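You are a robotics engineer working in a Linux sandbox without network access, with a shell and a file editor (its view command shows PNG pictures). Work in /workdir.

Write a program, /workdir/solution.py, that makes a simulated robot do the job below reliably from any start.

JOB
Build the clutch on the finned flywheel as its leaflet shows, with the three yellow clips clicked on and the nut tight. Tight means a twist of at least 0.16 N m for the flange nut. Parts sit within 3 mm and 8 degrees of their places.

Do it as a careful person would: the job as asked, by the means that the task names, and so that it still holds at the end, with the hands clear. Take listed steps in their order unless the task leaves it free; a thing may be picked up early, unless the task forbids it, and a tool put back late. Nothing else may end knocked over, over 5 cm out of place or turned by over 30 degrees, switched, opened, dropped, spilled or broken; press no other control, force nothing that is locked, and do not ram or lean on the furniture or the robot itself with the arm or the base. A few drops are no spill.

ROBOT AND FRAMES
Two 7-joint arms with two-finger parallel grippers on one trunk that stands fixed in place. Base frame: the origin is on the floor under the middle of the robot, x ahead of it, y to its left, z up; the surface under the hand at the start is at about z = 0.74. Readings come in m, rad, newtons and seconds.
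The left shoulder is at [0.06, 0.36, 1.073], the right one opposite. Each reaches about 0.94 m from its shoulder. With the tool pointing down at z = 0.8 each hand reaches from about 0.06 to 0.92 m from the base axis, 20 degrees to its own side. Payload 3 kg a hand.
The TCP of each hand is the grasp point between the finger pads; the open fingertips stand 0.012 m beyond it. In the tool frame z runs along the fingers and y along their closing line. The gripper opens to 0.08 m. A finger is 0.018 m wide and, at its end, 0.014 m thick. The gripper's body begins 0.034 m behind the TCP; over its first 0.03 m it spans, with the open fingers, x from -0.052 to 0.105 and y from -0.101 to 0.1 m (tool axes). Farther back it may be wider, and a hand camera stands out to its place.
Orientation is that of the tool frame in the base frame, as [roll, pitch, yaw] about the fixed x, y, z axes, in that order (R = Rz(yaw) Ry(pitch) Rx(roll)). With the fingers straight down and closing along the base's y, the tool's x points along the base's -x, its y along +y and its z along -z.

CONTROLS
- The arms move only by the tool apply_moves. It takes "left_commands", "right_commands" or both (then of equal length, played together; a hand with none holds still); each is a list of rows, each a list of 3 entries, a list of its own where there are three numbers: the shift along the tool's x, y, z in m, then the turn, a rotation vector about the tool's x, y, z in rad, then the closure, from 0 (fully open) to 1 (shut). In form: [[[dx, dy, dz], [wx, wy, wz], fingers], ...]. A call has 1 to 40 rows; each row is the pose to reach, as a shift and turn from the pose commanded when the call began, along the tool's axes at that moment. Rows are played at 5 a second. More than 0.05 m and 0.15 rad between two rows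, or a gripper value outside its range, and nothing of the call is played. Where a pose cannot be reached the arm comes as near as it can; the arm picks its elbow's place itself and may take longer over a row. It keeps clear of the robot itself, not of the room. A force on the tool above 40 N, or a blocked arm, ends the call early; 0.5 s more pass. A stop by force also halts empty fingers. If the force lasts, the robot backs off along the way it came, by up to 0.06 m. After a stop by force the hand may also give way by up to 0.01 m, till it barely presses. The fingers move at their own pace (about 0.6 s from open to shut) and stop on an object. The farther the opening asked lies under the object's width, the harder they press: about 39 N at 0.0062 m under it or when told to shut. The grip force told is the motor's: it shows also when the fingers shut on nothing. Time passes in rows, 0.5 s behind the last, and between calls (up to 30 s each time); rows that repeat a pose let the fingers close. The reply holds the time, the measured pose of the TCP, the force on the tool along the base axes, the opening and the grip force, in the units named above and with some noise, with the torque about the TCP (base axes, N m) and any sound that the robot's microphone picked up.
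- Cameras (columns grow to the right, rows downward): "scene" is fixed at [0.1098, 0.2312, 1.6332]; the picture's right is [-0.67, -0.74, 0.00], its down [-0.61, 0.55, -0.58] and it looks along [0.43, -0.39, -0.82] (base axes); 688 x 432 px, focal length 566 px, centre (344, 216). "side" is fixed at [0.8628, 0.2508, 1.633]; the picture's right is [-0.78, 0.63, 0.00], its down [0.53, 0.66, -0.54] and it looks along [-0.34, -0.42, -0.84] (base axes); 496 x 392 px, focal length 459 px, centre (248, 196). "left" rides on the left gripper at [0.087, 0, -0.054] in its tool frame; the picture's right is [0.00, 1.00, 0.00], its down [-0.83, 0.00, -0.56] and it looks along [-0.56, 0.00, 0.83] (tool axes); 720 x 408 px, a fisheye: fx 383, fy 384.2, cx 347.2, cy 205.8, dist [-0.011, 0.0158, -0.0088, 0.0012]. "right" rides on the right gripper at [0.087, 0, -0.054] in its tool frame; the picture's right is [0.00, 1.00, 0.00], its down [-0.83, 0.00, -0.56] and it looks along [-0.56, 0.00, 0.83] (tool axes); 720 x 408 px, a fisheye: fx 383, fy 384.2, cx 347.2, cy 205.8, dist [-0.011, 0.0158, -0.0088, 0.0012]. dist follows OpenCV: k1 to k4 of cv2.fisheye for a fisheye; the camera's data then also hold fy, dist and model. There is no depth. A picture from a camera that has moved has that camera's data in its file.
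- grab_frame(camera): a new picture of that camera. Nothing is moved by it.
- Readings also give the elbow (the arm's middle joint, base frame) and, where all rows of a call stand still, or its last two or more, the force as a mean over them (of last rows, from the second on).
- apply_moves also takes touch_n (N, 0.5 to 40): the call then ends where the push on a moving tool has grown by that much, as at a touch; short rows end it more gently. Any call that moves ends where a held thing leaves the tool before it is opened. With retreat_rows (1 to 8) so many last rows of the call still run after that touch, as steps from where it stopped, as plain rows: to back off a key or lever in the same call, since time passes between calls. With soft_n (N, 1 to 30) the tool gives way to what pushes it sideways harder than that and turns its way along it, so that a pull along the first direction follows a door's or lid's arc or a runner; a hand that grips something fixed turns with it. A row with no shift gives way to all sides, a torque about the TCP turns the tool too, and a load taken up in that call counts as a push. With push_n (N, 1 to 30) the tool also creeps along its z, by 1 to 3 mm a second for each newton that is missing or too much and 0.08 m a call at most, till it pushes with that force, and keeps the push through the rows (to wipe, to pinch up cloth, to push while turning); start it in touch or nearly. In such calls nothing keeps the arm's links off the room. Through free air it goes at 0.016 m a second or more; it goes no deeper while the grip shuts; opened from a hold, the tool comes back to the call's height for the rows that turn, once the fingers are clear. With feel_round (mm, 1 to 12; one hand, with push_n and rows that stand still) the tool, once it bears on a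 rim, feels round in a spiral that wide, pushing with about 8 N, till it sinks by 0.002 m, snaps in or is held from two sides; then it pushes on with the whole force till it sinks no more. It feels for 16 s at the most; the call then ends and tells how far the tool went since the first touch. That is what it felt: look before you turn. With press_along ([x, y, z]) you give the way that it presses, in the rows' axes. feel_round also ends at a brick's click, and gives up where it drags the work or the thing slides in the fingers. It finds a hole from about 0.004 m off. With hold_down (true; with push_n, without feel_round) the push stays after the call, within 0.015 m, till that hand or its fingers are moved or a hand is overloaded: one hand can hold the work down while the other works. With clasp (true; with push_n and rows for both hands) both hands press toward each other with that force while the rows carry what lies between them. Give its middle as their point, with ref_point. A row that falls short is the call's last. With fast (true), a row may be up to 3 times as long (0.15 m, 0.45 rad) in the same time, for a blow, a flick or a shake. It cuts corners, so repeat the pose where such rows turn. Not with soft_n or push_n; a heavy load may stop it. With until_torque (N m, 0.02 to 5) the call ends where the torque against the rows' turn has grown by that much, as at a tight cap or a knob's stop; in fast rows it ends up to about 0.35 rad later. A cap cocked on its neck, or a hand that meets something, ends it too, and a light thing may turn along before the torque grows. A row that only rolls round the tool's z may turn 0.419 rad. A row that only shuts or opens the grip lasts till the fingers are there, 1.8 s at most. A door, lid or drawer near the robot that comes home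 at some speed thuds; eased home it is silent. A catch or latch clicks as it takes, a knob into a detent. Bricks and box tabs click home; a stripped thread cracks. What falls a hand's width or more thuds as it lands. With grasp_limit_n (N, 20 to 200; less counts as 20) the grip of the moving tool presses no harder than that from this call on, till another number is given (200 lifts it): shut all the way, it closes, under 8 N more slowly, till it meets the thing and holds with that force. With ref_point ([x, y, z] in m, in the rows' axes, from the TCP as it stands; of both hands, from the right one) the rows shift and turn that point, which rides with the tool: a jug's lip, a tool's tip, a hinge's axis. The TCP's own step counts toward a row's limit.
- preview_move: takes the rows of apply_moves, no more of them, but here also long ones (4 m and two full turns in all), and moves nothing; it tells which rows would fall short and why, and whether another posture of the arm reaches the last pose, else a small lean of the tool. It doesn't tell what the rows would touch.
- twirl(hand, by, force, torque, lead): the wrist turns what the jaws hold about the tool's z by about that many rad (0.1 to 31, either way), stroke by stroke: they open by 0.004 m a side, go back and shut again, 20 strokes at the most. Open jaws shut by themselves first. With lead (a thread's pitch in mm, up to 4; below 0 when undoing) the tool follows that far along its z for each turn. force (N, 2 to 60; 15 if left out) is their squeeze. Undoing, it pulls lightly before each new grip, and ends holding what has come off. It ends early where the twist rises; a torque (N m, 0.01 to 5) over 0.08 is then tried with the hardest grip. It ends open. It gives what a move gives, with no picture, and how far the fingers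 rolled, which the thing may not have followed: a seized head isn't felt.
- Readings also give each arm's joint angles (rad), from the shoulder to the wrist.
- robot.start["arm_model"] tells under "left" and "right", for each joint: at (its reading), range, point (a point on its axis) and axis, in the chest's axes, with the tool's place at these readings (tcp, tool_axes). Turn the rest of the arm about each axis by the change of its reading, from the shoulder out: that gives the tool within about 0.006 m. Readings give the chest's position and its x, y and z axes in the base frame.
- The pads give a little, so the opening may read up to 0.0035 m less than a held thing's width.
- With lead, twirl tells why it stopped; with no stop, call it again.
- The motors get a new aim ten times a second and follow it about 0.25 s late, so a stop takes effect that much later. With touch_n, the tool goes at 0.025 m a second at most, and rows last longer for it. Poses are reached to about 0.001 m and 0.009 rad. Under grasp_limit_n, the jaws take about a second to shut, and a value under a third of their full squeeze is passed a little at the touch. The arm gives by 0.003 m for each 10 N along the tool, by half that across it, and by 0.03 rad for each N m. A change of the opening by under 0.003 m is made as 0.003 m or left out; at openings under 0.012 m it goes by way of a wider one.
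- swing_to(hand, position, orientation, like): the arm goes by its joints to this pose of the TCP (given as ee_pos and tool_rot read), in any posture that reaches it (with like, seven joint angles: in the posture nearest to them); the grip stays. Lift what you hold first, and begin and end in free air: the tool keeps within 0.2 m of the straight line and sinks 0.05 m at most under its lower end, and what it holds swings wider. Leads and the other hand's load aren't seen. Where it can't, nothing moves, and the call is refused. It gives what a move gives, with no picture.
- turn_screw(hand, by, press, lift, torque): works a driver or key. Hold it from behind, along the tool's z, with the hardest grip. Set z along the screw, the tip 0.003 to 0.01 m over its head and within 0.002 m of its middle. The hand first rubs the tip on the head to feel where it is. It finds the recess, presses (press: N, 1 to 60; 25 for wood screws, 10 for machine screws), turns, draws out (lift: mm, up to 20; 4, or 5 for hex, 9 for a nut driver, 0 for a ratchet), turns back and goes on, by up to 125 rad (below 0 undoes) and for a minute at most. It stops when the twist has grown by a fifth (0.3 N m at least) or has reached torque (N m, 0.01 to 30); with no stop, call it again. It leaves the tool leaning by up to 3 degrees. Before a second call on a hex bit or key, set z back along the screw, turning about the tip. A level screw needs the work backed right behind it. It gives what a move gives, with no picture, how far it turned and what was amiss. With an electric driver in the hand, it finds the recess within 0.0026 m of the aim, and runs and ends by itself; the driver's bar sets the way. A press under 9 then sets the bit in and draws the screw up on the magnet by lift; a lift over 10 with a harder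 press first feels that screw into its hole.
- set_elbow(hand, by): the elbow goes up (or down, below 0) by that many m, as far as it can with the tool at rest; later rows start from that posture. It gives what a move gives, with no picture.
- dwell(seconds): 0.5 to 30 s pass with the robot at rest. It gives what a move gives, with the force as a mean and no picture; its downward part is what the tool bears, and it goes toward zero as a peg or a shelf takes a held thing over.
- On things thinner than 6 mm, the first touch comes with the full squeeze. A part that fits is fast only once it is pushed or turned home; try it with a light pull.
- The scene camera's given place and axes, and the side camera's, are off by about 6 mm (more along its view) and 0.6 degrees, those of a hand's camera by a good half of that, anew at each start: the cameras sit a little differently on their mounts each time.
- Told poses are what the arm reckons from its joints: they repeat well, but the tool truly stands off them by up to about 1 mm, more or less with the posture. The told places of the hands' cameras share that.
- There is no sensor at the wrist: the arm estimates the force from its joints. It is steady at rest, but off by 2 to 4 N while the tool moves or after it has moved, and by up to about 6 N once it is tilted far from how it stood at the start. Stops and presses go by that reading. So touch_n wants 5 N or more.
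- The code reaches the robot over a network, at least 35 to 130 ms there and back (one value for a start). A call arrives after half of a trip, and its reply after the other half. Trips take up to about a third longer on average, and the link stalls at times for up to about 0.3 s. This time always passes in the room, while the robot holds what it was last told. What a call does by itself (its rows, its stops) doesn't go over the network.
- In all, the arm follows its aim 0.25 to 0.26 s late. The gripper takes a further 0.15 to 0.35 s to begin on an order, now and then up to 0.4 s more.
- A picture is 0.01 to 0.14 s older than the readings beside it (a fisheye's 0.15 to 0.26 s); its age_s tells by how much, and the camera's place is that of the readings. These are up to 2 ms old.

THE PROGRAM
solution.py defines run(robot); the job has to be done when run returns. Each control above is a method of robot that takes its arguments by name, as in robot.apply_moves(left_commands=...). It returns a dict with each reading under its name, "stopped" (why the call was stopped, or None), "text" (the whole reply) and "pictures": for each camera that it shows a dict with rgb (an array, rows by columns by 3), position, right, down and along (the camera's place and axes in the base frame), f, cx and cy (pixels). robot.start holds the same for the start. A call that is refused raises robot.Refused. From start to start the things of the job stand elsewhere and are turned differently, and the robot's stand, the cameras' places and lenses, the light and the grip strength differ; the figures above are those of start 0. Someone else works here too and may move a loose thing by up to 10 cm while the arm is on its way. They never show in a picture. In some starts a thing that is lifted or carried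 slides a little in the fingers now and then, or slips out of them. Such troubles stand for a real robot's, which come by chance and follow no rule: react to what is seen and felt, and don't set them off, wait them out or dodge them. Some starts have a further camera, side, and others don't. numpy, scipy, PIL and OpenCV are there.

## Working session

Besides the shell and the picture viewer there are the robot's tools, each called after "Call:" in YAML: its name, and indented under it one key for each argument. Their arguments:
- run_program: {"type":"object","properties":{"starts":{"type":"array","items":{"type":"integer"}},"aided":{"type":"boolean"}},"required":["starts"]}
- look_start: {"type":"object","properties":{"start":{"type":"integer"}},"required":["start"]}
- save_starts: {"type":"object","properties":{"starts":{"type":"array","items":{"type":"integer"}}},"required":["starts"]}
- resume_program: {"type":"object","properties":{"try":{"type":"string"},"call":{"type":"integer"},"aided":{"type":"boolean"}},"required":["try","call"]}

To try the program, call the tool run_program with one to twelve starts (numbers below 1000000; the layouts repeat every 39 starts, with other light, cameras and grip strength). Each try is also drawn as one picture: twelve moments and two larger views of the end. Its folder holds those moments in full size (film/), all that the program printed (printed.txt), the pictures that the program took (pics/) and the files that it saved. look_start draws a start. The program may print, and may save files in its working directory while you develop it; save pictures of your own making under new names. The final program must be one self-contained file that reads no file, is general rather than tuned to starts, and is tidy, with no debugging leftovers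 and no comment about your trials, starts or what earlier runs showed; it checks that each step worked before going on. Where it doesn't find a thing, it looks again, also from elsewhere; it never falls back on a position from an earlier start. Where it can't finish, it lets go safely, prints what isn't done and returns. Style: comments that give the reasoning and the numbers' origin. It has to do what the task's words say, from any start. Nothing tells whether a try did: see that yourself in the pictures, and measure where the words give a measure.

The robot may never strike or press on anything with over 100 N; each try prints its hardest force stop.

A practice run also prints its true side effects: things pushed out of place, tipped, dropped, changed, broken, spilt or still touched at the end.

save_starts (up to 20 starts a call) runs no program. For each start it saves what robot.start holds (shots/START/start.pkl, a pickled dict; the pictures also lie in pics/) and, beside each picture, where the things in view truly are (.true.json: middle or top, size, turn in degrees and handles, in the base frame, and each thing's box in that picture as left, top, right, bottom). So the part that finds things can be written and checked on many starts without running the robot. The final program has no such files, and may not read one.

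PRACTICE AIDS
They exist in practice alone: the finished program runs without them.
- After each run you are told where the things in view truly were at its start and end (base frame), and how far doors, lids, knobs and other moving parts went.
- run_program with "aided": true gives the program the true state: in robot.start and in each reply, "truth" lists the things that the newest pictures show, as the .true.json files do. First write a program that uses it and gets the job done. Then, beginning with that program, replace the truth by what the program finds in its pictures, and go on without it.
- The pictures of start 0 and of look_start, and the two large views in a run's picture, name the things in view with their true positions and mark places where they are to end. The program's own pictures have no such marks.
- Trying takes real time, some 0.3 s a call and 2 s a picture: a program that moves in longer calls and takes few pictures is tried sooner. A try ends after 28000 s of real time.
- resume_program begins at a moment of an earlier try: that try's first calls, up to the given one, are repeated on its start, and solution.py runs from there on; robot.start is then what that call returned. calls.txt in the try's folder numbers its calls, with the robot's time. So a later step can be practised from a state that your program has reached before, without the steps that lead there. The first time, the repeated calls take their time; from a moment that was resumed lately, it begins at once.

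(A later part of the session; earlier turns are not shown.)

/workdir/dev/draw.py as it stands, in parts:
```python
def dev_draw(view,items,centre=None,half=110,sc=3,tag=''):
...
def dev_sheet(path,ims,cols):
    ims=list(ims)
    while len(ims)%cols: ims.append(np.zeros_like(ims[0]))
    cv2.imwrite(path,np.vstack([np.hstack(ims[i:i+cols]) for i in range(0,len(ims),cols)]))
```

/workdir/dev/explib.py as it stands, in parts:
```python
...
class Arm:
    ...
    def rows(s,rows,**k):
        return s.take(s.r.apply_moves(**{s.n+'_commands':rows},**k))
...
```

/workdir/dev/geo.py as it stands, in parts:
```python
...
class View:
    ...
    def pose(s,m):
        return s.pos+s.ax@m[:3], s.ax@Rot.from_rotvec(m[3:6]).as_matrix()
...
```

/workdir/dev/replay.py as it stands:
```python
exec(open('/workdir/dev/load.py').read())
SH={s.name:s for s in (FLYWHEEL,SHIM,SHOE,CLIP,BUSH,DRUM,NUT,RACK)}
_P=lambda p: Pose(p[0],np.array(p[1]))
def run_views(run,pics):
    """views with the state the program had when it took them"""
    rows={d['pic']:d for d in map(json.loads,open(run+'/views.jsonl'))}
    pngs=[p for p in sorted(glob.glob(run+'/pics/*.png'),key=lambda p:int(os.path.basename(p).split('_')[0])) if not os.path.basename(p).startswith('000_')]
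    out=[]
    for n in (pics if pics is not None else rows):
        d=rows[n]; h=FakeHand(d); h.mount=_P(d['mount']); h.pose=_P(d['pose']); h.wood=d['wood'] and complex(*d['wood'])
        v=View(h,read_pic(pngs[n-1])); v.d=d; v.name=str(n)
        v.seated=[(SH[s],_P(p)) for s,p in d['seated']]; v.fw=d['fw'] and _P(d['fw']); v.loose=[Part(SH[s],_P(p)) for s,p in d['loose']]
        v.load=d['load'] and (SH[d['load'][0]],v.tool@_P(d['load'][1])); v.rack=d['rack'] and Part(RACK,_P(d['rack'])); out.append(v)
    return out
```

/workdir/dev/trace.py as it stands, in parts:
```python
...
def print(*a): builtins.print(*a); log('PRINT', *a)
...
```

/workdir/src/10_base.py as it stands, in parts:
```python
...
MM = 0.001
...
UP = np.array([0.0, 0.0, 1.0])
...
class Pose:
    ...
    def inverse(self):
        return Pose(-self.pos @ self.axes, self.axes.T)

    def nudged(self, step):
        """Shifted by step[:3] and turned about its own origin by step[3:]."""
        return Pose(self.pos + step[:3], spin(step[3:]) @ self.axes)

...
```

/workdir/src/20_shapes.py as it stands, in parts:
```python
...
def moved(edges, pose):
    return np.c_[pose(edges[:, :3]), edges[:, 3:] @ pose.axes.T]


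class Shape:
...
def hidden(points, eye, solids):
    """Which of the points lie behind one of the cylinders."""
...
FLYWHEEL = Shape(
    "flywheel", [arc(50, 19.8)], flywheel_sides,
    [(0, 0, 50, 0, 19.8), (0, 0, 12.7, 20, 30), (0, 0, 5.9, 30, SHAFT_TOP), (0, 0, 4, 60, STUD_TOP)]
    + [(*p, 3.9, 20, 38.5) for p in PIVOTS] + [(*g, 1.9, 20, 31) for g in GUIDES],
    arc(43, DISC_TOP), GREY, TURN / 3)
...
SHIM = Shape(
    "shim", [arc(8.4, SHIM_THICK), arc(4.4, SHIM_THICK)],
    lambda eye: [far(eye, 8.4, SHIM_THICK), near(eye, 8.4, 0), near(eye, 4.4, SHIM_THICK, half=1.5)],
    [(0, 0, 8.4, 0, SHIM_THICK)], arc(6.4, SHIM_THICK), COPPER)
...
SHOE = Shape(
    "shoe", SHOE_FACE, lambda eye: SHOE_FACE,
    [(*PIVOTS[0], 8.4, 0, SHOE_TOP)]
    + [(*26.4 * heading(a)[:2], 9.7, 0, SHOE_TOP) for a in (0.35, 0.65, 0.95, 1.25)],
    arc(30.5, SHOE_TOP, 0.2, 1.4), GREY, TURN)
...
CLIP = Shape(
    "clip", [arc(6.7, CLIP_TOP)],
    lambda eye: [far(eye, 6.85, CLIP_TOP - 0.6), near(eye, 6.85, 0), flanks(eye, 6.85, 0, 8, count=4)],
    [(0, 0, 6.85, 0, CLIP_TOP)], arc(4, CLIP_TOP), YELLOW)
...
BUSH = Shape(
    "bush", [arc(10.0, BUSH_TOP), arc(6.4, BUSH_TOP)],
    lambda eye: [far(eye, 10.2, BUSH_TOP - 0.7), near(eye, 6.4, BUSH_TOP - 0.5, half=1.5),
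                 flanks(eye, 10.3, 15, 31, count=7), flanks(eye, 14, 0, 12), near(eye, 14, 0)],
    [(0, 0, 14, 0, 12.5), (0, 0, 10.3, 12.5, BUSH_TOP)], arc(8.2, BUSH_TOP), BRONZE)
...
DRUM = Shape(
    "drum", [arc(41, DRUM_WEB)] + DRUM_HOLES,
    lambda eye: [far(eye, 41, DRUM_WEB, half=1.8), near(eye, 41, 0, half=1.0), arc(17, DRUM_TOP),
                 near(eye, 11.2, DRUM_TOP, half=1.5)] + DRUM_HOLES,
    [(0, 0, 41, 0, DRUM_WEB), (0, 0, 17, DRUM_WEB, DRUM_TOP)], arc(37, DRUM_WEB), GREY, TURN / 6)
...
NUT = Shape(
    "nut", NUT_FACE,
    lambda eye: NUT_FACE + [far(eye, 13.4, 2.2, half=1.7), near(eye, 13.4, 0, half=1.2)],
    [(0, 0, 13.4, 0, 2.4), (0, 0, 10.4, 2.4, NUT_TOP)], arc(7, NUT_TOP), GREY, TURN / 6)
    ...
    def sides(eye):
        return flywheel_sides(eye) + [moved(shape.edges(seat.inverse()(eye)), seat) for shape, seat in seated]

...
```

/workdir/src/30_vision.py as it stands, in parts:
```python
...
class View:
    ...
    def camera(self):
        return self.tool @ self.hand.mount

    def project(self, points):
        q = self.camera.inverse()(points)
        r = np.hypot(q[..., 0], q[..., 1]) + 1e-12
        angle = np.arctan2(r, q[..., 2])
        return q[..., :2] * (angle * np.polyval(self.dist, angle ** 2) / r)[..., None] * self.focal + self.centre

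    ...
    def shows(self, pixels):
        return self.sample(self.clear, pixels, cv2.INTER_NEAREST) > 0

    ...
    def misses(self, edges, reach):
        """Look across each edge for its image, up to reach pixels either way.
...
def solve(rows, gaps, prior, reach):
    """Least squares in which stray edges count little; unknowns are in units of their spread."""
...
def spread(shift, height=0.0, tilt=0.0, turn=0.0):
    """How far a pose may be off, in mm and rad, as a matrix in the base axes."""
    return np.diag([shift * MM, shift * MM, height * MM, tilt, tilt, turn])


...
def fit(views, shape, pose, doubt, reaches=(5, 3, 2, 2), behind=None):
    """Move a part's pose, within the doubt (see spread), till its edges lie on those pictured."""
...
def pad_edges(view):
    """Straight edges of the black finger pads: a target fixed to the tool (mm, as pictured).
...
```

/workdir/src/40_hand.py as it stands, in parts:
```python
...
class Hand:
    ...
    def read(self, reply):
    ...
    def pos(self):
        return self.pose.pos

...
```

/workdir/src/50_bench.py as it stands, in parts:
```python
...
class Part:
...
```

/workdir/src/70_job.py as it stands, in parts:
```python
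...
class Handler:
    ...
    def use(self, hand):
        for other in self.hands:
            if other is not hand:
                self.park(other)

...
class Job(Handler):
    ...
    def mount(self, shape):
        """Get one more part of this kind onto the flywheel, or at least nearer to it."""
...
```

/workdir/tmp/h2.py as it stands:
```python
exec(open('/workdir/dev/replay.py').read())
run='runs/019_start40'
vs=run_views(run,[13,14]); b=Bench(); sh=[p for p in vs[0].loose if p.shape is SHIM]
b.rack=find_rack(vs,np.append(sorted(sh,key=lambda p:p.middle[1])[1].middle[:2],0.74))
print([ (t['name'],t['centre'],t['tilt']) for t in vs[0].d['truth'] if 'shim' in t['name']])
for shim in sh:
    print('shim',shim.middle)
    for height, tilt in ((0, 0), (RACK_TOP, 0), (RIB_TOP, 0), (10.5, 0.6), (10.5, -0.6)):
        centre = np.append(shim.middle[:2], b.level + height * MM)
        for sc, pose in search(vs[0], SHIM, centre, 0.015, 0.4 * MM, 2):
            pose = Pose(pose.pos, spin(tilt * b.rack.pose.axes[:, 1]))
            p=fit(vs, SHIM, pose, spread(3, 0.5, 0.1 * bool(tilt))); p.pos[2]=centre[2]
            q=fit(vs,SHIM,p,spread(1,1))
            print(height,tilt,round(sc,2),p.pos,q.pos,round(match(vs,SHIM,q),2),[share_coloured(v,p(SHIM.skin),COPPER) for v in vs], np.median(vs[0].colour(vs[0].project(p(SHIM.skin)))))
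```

```bash
cd /workdir; grep -A1 TAG runs/025_start43/log.txt | grep -v "^--" | paste - - | awk '{printf "%s%s:%s ", $4,($5 ~ /^[a-z]/ ? $5 : ""), ($5 ~ /^[a-z]/ ? $11 : $10)}'; echo; cat > tmp/j1.py <<'E'
exec(open('/workdir/dev/replay.py').read())
vs=run_views('runs/025_start43',[20,21,22,23,25,28])
dev_sheet('tmp/o.png',[dev_draw(v,[],sc=1,tag=v.name) for v in vs],2)
E
python3 tmp/j1.py
```

```text
table:20 table:21 table:22 table:23 table:25 table:26 table:27 table:28 table:30 table:31 table:32 table:33 table:35 table:36 table:37 table:38 fwhigh:39 fwmid:40 fwlow:41 fwhigh:42 fwmid:43 fwlow:44 fwhigh:45 fwmid:46 fwlow:47 shim:48 shim:49 shim:50 shim:51 shim:52 shim:53 shim:54 shim:55 shim:56 shim:57 shim:58 shim:59 
```

View /workdir/tmp/o.png

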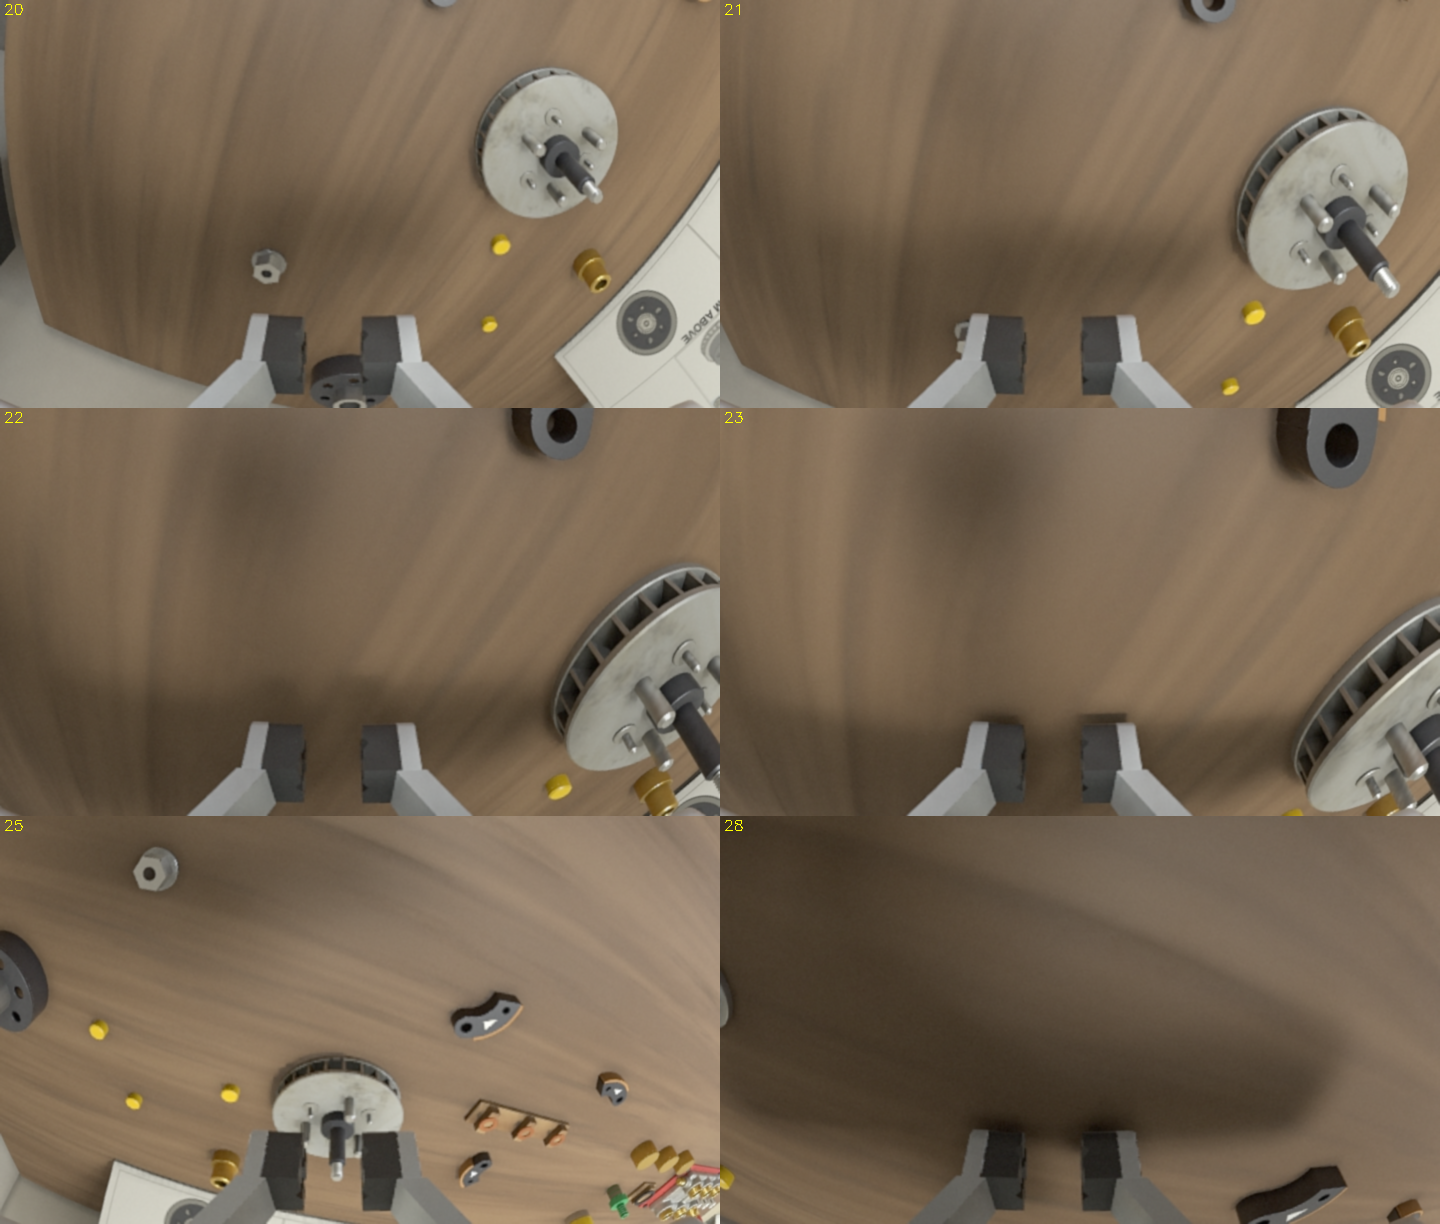

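```bash
cd /workdir; cat > dev/ba.py <<'E'
exec(open('/workdir/dev/replay.py').read())
def groups(shape,eye):
    out=[]
    for g,e in enumerate(shape.sides(eye)):
        n=np.cross(e[:,3:],UP)           # outward for anticlockwise arcs
        if abs(e[0,5])>0.9:              # flanks: outward from the pair's middle
            n=(e[:,:3]-e[:,:3].mean(0))*(1,1,0); n/=np.linalg.norm(n,axis=1,keepdims=True)
        out.append(np.c_[e,n,np.full(len(e),g)])
    return np.vstack(out)
def gkey(shape,g):
    if shape is FLYWHEEL and g>=6: g=6+(g-6)%3
    if shape is DRUM and g>=4: g=4
    return shape.name,int(g)
def bundle(vs,parts,use=lambda v,p:True,fixed=(),iters=(4,3,2,2,2),pads=False,level=0.74):
    hand=vs[0].hand
    for v in vs: v.hand=hand
    keys=sorted({gkey(p.shape,g) for p in parts for g in groups(p.shape,np.array([0.1,0,0.1]))[:,9]}); K={k:i for i,k in enumerate(keys)}
    o1=7; o2=o1+3*len(parts); o3=o2+3*len(vs); N=o3+2*len(keys)
    sc=np.r_[[5*MM]*3,[0.01]*3,2*MM,[3*MM,3*MM,0.05]*len(parts),[0.25*MM]*3*len(vs),np.ravel([[1e-6,1e-6] if k in fixed else [0.7*MM,0.7*MM] for k in keys])]
    tot=np.zeros(N); m0=hand.mount; 
    for reach in iters:
        x=tot*sc; hand.mount=m0.nudged(x[:6]); rows=[];gaps=[];meta=[]
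        for i,v in enumerate(vs):
            for j,p in enumerate(parts):
                if not use(v,p): continue
                d=x[o1+3*j:o1+3*j+3]; pose=p.pose.nudged(np.r_[np.r_[d[:2],x[6]]+x[o2+3*i:o2+3*i+3],0,0,d[2]*bool(p.shape.period)]); p.new=p.pose.nudged(np.r_[d[:2],x[6],0,0,d[2]*bool(p.shape.period)])
                eye=pose.inverse()(v.camera.pos); E=groups(p.shape,eye); E=E[~hidden(E[:,:3],eye,p.shape.solids)]
                if not len(E): continue
                k=np.array([K[gkey(p.shape,g)] for g in E[:,9]]); E[:,:3]+=E[:,6:9]*x[o3+2*k][:,None]+UP*x[o3+2*k+1][:,None]
                e=moved(E[:,:6],pose); n=E[:,6:9]@pose.axes.T; ok=v.shows(v.project(e[:,:3]))&(v.camera.inverse()(e[:,:3])[:,2]>0.02)
                if ok.sum()<3: continue
                e,n,k=e[ok],n[ok],k[ok]; gap,pull=v.misses(e,reach); r=np.zeros((len(e),N))
                r[:,:3]=-pull@v.tool.axes; r[:,3:6]=-np.cross(e[:,:3]-v.camera.pos,pull)@v.tool.axes; r[:,6]=pull[:,2]
                r[:,o1+3*j:o1+3*j+2]=pull[:,:2]; r[:,o1+3*j+2]=np.cross(e[:,:3]-pose.pos,pull)[:,2]*bool(p.shape.period); r[:,o2+3*i:o2+3*i+3]=pull
                r[np.arange(len(e)),o3+2*k]=(pull*n).sum(1); r[np.arange(len(e)),o3+2*k+1]=pull[:,2]
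                f=~np.isnan(gap); rows.append(r[f]*sc); gaps.append(gap[f]); meta.append(np.c_[k,np.where(f,gap,9)])
        R=np.vstack(rows); G=np.concatenate(gaps); tot+=solve(R,G,tot,reach)
    x=tot*sc; hand.mount=m0.nudged(x[:6]); M=np.vstack(meta); C=np.linalg.inv(R.T@R+np.eye(N)); sd=np.sqrt(np.diag(C))*sc
    print('mount change',x[:3]/MM,x[3:6],'sd',sd[:3]/MM,sd[3:6],'level',(level+x[6]-0.74)/MM,'edges',len(G),'median gap',np.median(abs(G)))
    print('vs told',(hand.mount.pos-hand.told_mount.pos)/MM,Rotation.from_matrix(hand.mount.axes@hand.told_mount.axes.T).as_rotvec())
    for k,i in K.items():
        g=M[M[:,0]==i,1]
        if len(g): print(k,'dr %.2f dz %.2f (sd %.2f %.2f) n %d inl %.2f'%(*x[o3+2*i:o3+2*i+2]/MM,*sd[o3+2*i:o3+2*i+2]/MM,len(g),np.mean(abs(g)<1)))
    return x[o2:o3].reshape(-1,3)
def pad_report(vs):
    out=[]
    for v in vs:
        e=pad_edges(v); g,pull=v.misses(e,4); P=pull@v.tool.axes
        out.append([np.nanmedian(g[7*i:7*i+7]/P[7*i:7*i+7,1 if i%3==1 else 2])/MM for i in range(6)])
    print('pad edge offsets (z, y, z | z, y, z) mm',np.nanmedian(out,0),np.nanstd(out,0))
E
cat > tmp/j2.py <<'E'
exec(open('/workdir/dev/ba.py').read())
vs=run_views('runs/025_start43',[n for n in range(13,60) if n not in (19,24,29,34)]); last=vs[-1]
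for v in vs: v.hand=last.hand
parts=[Part(FLYWHEEL,last.fw)]+[p for p in last.loose if p.shape in (SHOE,CLIP,SHIM,NUT,BUSH,DRUM)]
near_=lambda v,p: np.linalg.norm(v.camera.pos-p.middle)<0.27
for p in parts[1:]:
    if p.shape is not SHIM: p.pose.pos[2]=last.d['level']
    else: p.pose.pos[2]=last.d['level']+0.015
    w=[v for v in vs if near_(v,p)]
    if w: p.pose=fit(w,p.shape,p.pose,spread(3,0,0,0.05*bool(p.shape.period)))
pad_report(vs)
off=bundle(vs,parts,near_,level=last.d['level'])
print(off.std(0)/MM); pad_report(vs)
pickle.dump((last.hand.mount.pos,last.hand.mount.axes,[(p.shape.name,p.new.pos,p.new.axes) for p in parts if hasattr(p,'new')]),open('tmp/ba43.pkl','wb'))
for p in parts: print(p.shape.name,getattr(p,'new',p.pose)(p.shape.middle))
E
time python3 tmp/j2.py
```

```text
pad edge offsets (z, y, z | z, y, z) mm [-0.0071  0.0847 -0.0289 -0.1568 -0.0494  0.0521] [0.2273 0.044  0.0239 0.0848 0.0584 0.0851]
mount change [-0.0053  0.3878 -0.3791] [0.0014 0.0024 0.0018] sd [0.0541 0.0567 1.8372] [0.0001 0.0002 0.0004] level -1.1661472630096759 edges 12933 median gap 0.23244759440422058
vs told [ 3.2134  4.3719 -1.8567] [-0.0048  0.0007 -0.0002]
('bush', 0) dr -0.47 dz 0.13 (sd 0.17 0.48) n 23 inl 0.74
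('bush', 2) dr 0.14 dz -0.00 (sd 0.06 0.70) n 70 inl 0.96
('bush', 3) dr -0.32 dz 0.00 (sd 0.08 0.70) n 50 inl 0.86
('bush', 4) dr -0.18 dz -0.03 (sd 0.13 0.21) n 105 inl 1.00
('clip', 0) dr 0.08 dz -0.20 (sd 0.07 0.21) n 189 inl 0.99
('clip', 1) dr 0.05 dz 0.20 (sd 0.07 0.18) n 242 inl 0.94
('clip', 2) dr 0.09 dz 0.00 (sd 0.04 0.70) n 166 inl 0.92
('flywheel', 0) dr 0.49 dz -0.16 (sd 0.04 0.15) n 934 inl 0.98
('flywheel', 1) dr -0.56 dz -0.83 (sd 0.03 0.15) n 1390 inl 0.50
('flywheel', 2) dr 0.10 dz 0.07 (sd 0.05 0.16) n 389 inl 0.96
('flywheel', 3) dr 0.16 dz -0.25 (sd 0.06 0.17) n 261 inl 0.98
('flywheel', 4) dr 0.04 dz -0.00 (sd 0.02 0.70) n 314 inl 0.87
('flywheel', 5) dr 0.02 dz -0.00 (sd 0.03 0.70) n 126 inl 0.92
('flywheel', 6) dr 0.07 dz 0.00 (sd 0.02 0.70) n 730 inl 0.80
('flywheel', 7) dr 0.05 dz -0.15 (sd 0.09 0.18) n 156 inl 0.81
('flywheel', 8) dr 0.10 dz -0.00 (sd 0.03 0.70) n 286 inl 0.77
('nut', 0) dr -0.09 dz 0.01 (sd 0.05 0.16) n 173 inl 0.99
('nut', 1) dr -0.05 dz 0.02 (sd 0.07 0.17) n 94 inl 1.00
('nut', 2) dr 0.07 dz 0.57 (sd 0.09 0.23) n 100 inl 0.99
('nut', 3) dr 0.05 dz 2.43 (sd 0.12 0.19) n 169 inl 0.99
('shim', 0) dr -0.10 dz -1.34 (sd 0.04 0.16) n 841 inl 0.45
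('shim', 1) dr 0.49 dz 0.89 (sd 0.04 0.16) n 707 inl 0.39
('shim', 2) dr 0.23 dz 0.41 (sd 0.06 0.17) n 394 inl 0.31
('shoe', 0) dr -0.08 dz -0.18 (sd 0.02 0.15) n 806 inl 1.00
('shoe', 1) dr -0.12 dz -0.15 (sd 0.02 0.15) n 471 inl 0.99
('shoe', 2) dr 0.15 dz -0.25 (sd 0.02 0.15) n 736 inl 0.97
('shoe', 3) dr -0.33 dz -0.26 (sd 0.03 0.15) n 620 inl 0.99
('shoe', 4) dr 0.18 dz -0.39 (sd 0.02 0.15) n 1327 inl 0.99
('shoe', 5) dr 0.17 dz -0.53 (sd 0.02 0.15) n 1097 inl 0.98
('shoe', 6) dr -0.13 dz -0.20 (sd 0.04 0.15) n 325 inl 1.00
('shoe', 7) dr 0.08 dz 0.10 (sd 0.02 0.15) n 497 inl 1.00
[0.1729 0.2238 0.2134]
pad edge offsets (z, y, z | z, y, z) mm [-0.0884  0.2563 -0.0981 -0.2087  0.0493 -0.0298] [0.2212 0.0474 0.0276 0.1004 0.0569 0.0599]
flywheel [ 0.6282 -0.1304  0.7389]
drum [ 0.6117 -0.4308  0.7389]
bush [ 0.7475 -0.2036  0.7389]
shoe [ 0.509  -0.0673  0.7389]
shoe [0.5241 0.1095 0.7389]
shoe [0.6694 0.0339 0.7389]
nut [ 0.4902 -0.3002  0.7389]
clip [ 0.6478 -0.216   0.7389]
clip [ 0.6998 -0.3015  0.7389]
clip [ 0.6288 -0.3349  0.7389]
shim [0.5993 0.0396 0.7539]
shim [0.5993 0.0874 0.7539]
shim [ 0.5992 -0.0078  0.7539]
real	0m3.478s
user	0m4.263s
sys	0m0.269s
```

```bash
cd /workdir; grep -E "find_rest|look_at_shims|prepare ->|survey ->" runs/025_start43/log.txt | cut -c1-400; cat > tmp/j3.py <<'E'
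exec(open('/workdir/dev/replay.py').read())
vs=run_views('runs/025_start43',[13,14,48,49,50,53]); last=vs[-1]
sh=[p for p in last.loose if p.shape is SHIM]
dev_sheet('tmp/o.png',[dev_draw(v,[(SHIM,p.pose) for p in sh],sh[0].middle,half=60,sc=4,tag=v.name) for v in vs],3)
E
python3 tmp/j3.py
```

```text
  28    26   survey -> fw [ 627.5 -130.9    0. ] y60.0 t0.00; drum [ 612. -431.]; bush [ 748. -205.]; shoe [508. -68.]; shoe [525. 110.]; shoe [669.  33.]; nut [ 490. -302.]; clip [ 647. -217.]; clip [ 699. -302.]; clip [ 628. -336.]; shim [595.  41.]; shim [595.  87.]; shim [599.  -8.]
  32    36    find_rest -> [599.2  -8.    6. ] y0.0 t0.00 m0.65 TRUTH-est [-4.  2.  9.] tilt 0
  32    36    find_rest -> [599.3  39.8   6. ] y0.0 t0.00 m0.72 TRUTH-est [-4.  0.  9.] tilt 0
  32    36    find_rest -> [598.9  87.7   6. ] y0.0 t0.00 m0.65 TRUTH-est [-4. -2.  9.] tilt 0
  32    36   look_at_shims -> [594.2  39.5  -0. ] y89.7 t0.00
  41    50  prepare -> right fw [ 628.1 -130.7   -0.6] y61.1 t0.00 m0.77 mount [ 3.2  4.  -1.5]
```

View /workdir/tmp/o.png

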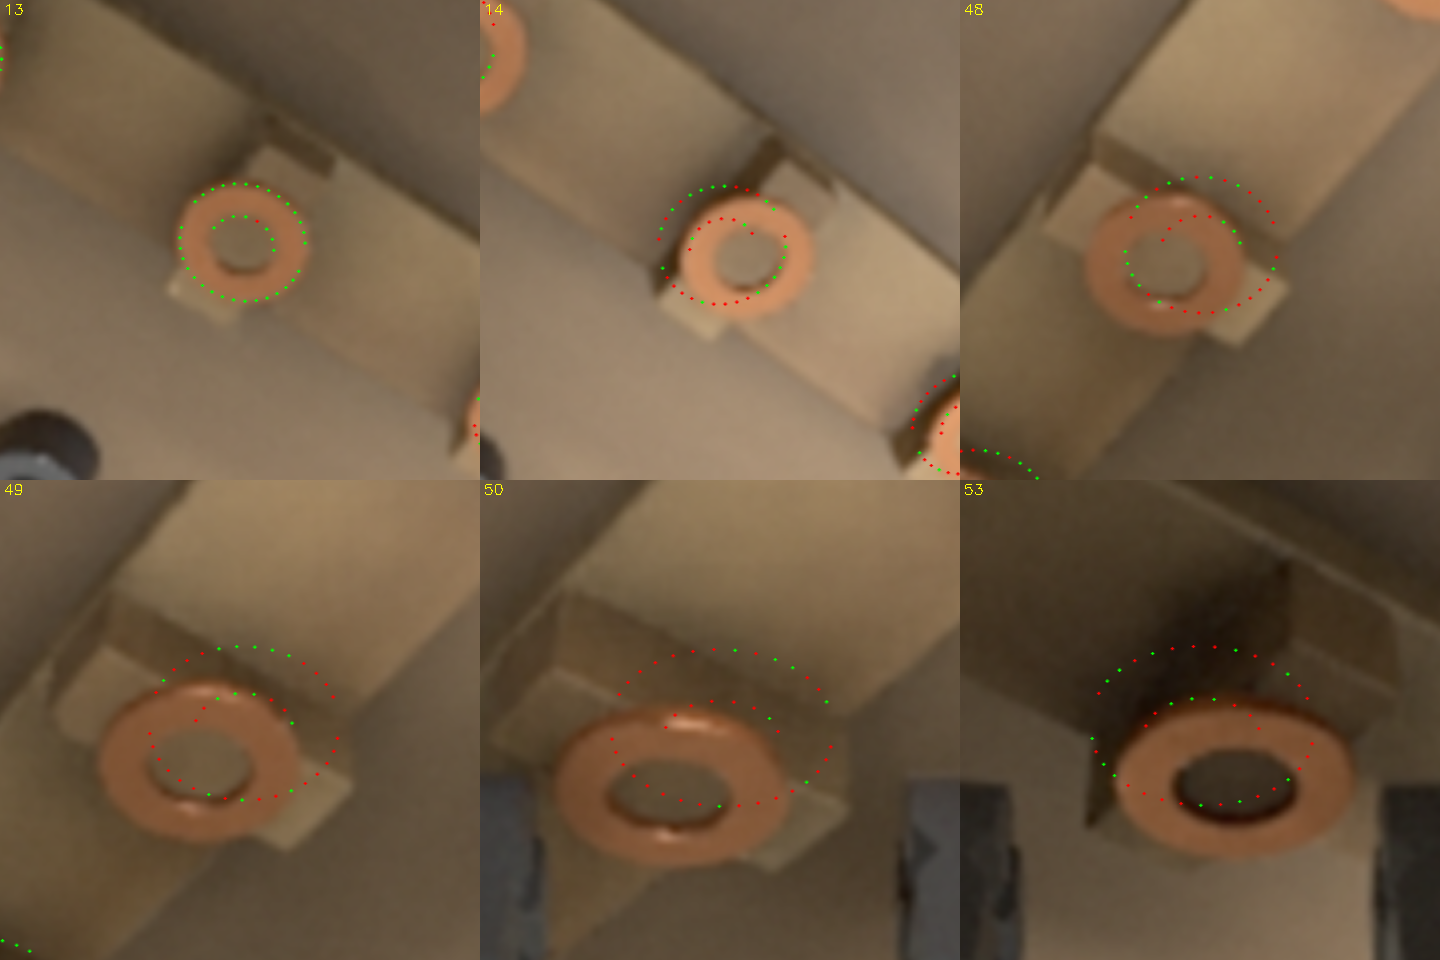

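```bash
cd /workdir; sed -i "s#run='runs/019_start40'#run='runs/025_start43'#; s#,\[share_coloured.*#)#" tmp/h2.py; python3 tmp/h2.py
```

```text
[('copper shim', [0.595, 0.086, 0.756], 0), ('copper shim', [0.595, 0.04, 0.756], 0), ('copper shim', [0.595, -0.006, 0.756], 0)]
shim [0.5951 0.0407 0.751 ]
0 0 0.69 [0.6024 0.041  0.74  ] [0.6021 0.0409 0.7409] 0.54
6.0 0 0.75 [0.5993 0.0398 0.746 ] [0.5994 0.0398 0.7459] 0.76
15.0 0 0.77 [0.595  0.0391 0.755 ] [0.5951 0.0392 0.7547] 0.59
10.5 0.6 0.77 [0.5969 0.0397 0.7505] [0.5968 0.0396 0.7508] 0.62
10.5 -0.6 0.77 [0.5968 0.0406 0.7505] [0.5966 0.0407 0.7511] 0.58
shim [0.5952 0.0871 0.751 ]
0 0 0.63 [0.6026 0.0902 0.74  ] [0.6023 0.09   0.7409] 0.54
0 0 0.28 [0.5901 0.0929 0.74  ] [0.5901 0.0928 0.74  ] 0.45
6.0 0 0.65 [0.5989 0.0877 0.746 ] [0.5987 0.0875 0.7465] 0.68
6.0 0 0.28 [0.5865 0.0886 0.746 ] [0.5869 0.0886 0.7465] 0.42
15.0 0 0.67 [0.5942 0.0842 0.755 ] [0.5944 0.0844 0.7547] 0.55
15.0 0 0.29 [0.5835 0.0834 0.755 ] [0.5837 0.0833 0.7542] 0.38
10.5 0.6 0.67 [0.5964 0.0857 0.7505] [0.5963 0.0856 0.7508] 0.53
10.5 0.6 0.28 [0.5847 0.0849 0.7505] [0.5848 0.0847 0.7511] 0.46
10.5 -0.6 0.67 [0.5967 0.0869 0.7505] [0.5967 0.0871 0.7507] 0.59
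10.5 -0.6 0.28 [0.5843 0.0868 0.7505] [0.5844 0.0869 0.7503] 0.42
shim [ 0.599  -0.0081  0.751 ]
0 0 0.63 [ 0.6023 -0.0084  0.74  ] [ 0.602  -0.0082  0.7408] 0.55
6.0 0 0.7 [ 0.5992 -0.008   0.746 ] [ 0.5992 -0.008   0.7459] 0.64
15.0 0 0.73 [ 0.5953 -0.0062  0.755 ] [ 0.5954 -0.0061  0.7546] 0.63
10.5 0.6 0.74 [ 0.5969 -0.0073  0.7505] [ 0.5968 -0.0073  0.7508] 0.49
10.5 -0.6 0.74 [ 0.5969 -0.0054  0.7505] [ 0.5967 -0.0051  0.7513] 0.58
```

```bash
cd /workdir; cat > tmp/j4.py <<'E'
exec(open('/workdir/dev/replay.py').read())
for a in (19,24,29,34):
    v,w=run_views('runs/025_start43',[a,a+1]); 
    f=cv2.calcOpticalFlowFarneback(*[(np.exp(x.image).mean(2)).astype(np.uint8) for x in (v,w)],None,0.5,3,25,5,7,1.5,0)
    g=np.hypot(*np.gradient(v.image.mean(2)))>0.08; g&=v.clear>0; g[300:]=0
    print(a,np.median(f[g],0),(w.tool.pos-v.tool.pos)/MM,Rotation.from_matrix(w.tool.axes@v.tool.axes.T).as_rotvec())
mp,ma,_=pickle.load(open('tmp/ba43.pkl','rb'))
vs=run_views('runs/025_start43',[13,14]); print((vs[0].hand.mount.pos-mp)/MM,Rotation.from_matrix(vs[0].hand.mount.axes@ma.T).as_rotvec())
for k in range(2):
  for y in (-0.006,0.04,0.086):
    print([ (fit([v],SHIM,Pose((0.595,y,0.754)),spread(3)).pos*1000).round(1) for v in vs])
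  for v in vs: v.hand.mount=Pose(mp,ma)
E
python3 tmp/j4.py; cat runs/025_start43/pics/$(ls runs/025_start43/pics | grep json | sed -n 20p)
```

```text
19 [0.132  0.3108] [ 0.  -0.1 -0.1] [0. 0. 0.]
24 [0.0854 0.6692] [-0.1  0.  -0.2] [ 0.0004 -0.0009 -0.002 ]
29 [-0.0248 -0.1575] [0. 0. 0.] [0. 0. 0.]
34 [ 0.0672 -0.1069] [0.  0.1 0. ] [0. 0. 0.]
[0.0511 0.0432 0.2036] [ 0.0013 -0.0016  0.0011]
[array([594.6,  -6.8, 754. ]), array([595.7,  -5.9, 754. ])]
[array([594.6,  38.8, 754. ]), array([596.,  40., 754.])]
[array([594.6,  84.5, 754. ]), array([596. ,  85.9, 754. ])]
[array([594.4,  -6.6, 754. ]), array([595.5,  -5.9, 754. ])]
[array([594.3,  38.9, 754. ]), array([595.5,  40. , 754. ])]
[array([594.2,  84.6, 754. ]), array([595.6,  86.1, 754. ])]
{"position": [0.5844, -0.0747, 0.8939], "right": [0.8021, 0.5972, -0.0017], "down": [0.4935, -0.6614, 0.5648], "along": [0.3361, -0.4538, -0.8252], "f": 383.0, "cx": 347.2, "cy": 205.8, "fy": 384.2, "dist": [-0.011, 0.0158, -0.0088, 0.0012], "model": "fisheye", "age_s": 0.2}
```

```bash
cd /workdir; python3 - <<'E'
p='tmp/j2.py'; s=open(p).read()
s=s.replace("else: p.pose.pos[2]=last.d['level']+0.015","else: p.pose.pos[:]=(0.595,round((p.pose.pos[1]-0.04)/0.046)*0.046+0.04,last.d['level']+0.015)")
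s=s.replace("range(13,60)","range(15,60)")
s+='''
ims=[]
P={p.shape.name:p for p in parts}
for n in (41,44,40,43):
    v=[v for v in vs if v.name==str(n)][0]; ims.append(dev_draw(v,[(FLYWHEEL,parts[0].new)],v.tool((0,0,0.045)),half=150,sc=2.5,tag=v.name))
dev_sheet('tmp/o.png',ims,2)
'''
open(p,'w').write(s)
E
python3 tmp/j2.py | grep -E "mount|told|shim|flywheel|pad"
```

```text
pad edge offsets (z, y, z | z, y, z) mm [-0.0556  0.085  -0.0289 -0.1592 -0.0516  0.0513] [0.2312 0.0418 0.0242 0.0848 0.0594 0.082 ]
mount change [-0.001   0.3253 -0.5702] [0.0014 0.0024 0.0015] sd [0.0558 0.0588 1.8389] [0.0001 0.0002 0.0004] level -0.9262978571784597 edges 12538 median gap 0.20699217915534973
vs told [ 3.2177  4.3094 -2.0478] [-0.0049  0.0007 -0.0005]
('flywheel', 0) dr 0.48 dz -0.21 (sd 0.04 0.15) n 883 inl 0.98
('flywheel', 1) dr -0.30 dz -0.87 (sd 0.03 0.15) n 1327 inl 0.65
('flywheel', 2) dr 0.10 dz 0.04 (sd 0.05 0.16) n 348 inl 0.96
('flywheel', 3) dr 0.15 dz -0.28 (sd 0.06 0.17) n 242 inl 0.98
('flywheel', 4) dr 0.05 dz -0.00 (sd 0.02 0.70) n 296 inl 0.88
('flywheel', 5) dr 0.01 dz -0.00 (sd 0.03 0.70) n 116 inl 0.91
('flywheel', 6) dr 0.07 dz 0.00 (sd 0.02 0.70) n 675 inl 0.80
('flywheel', 7) dr 0.04 dz -0.17 (sd 0.09 0.18) n 148 inl 0.82
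('flywheel', 8) dr 0.10 dz -0.00 (sd 0.03 0.70) n 262 inl 0.77
('shim', 0) dr -0.04 dz -0.08 (sd 0.03 0.15) n 747 inl 0.99
('shim', 1) dr -0.05 dz 1.19 (sd 0.04 0.16) n 623 inl 0.93
('shim', 2) dr 0.15 dz -0.07 (sd 0.04 0.16) n 346 inl 0.97
pad edge offsets (z, y, z | z, y, z) mm [-0.2683  0.2175 -0.2819 -0.4033  0.0118 -0.219 ] [0.2312 0.0347 0.0258 0.1039 0.0461 0.0327]
flywheel [ 0.6281 -0.1304  0.7391]
shim [0.5948 0.0398 0.7541]
shim [0.5948 0.0858 0.7541]
shim [ 0.5948 -0.0062  0.7541]
```

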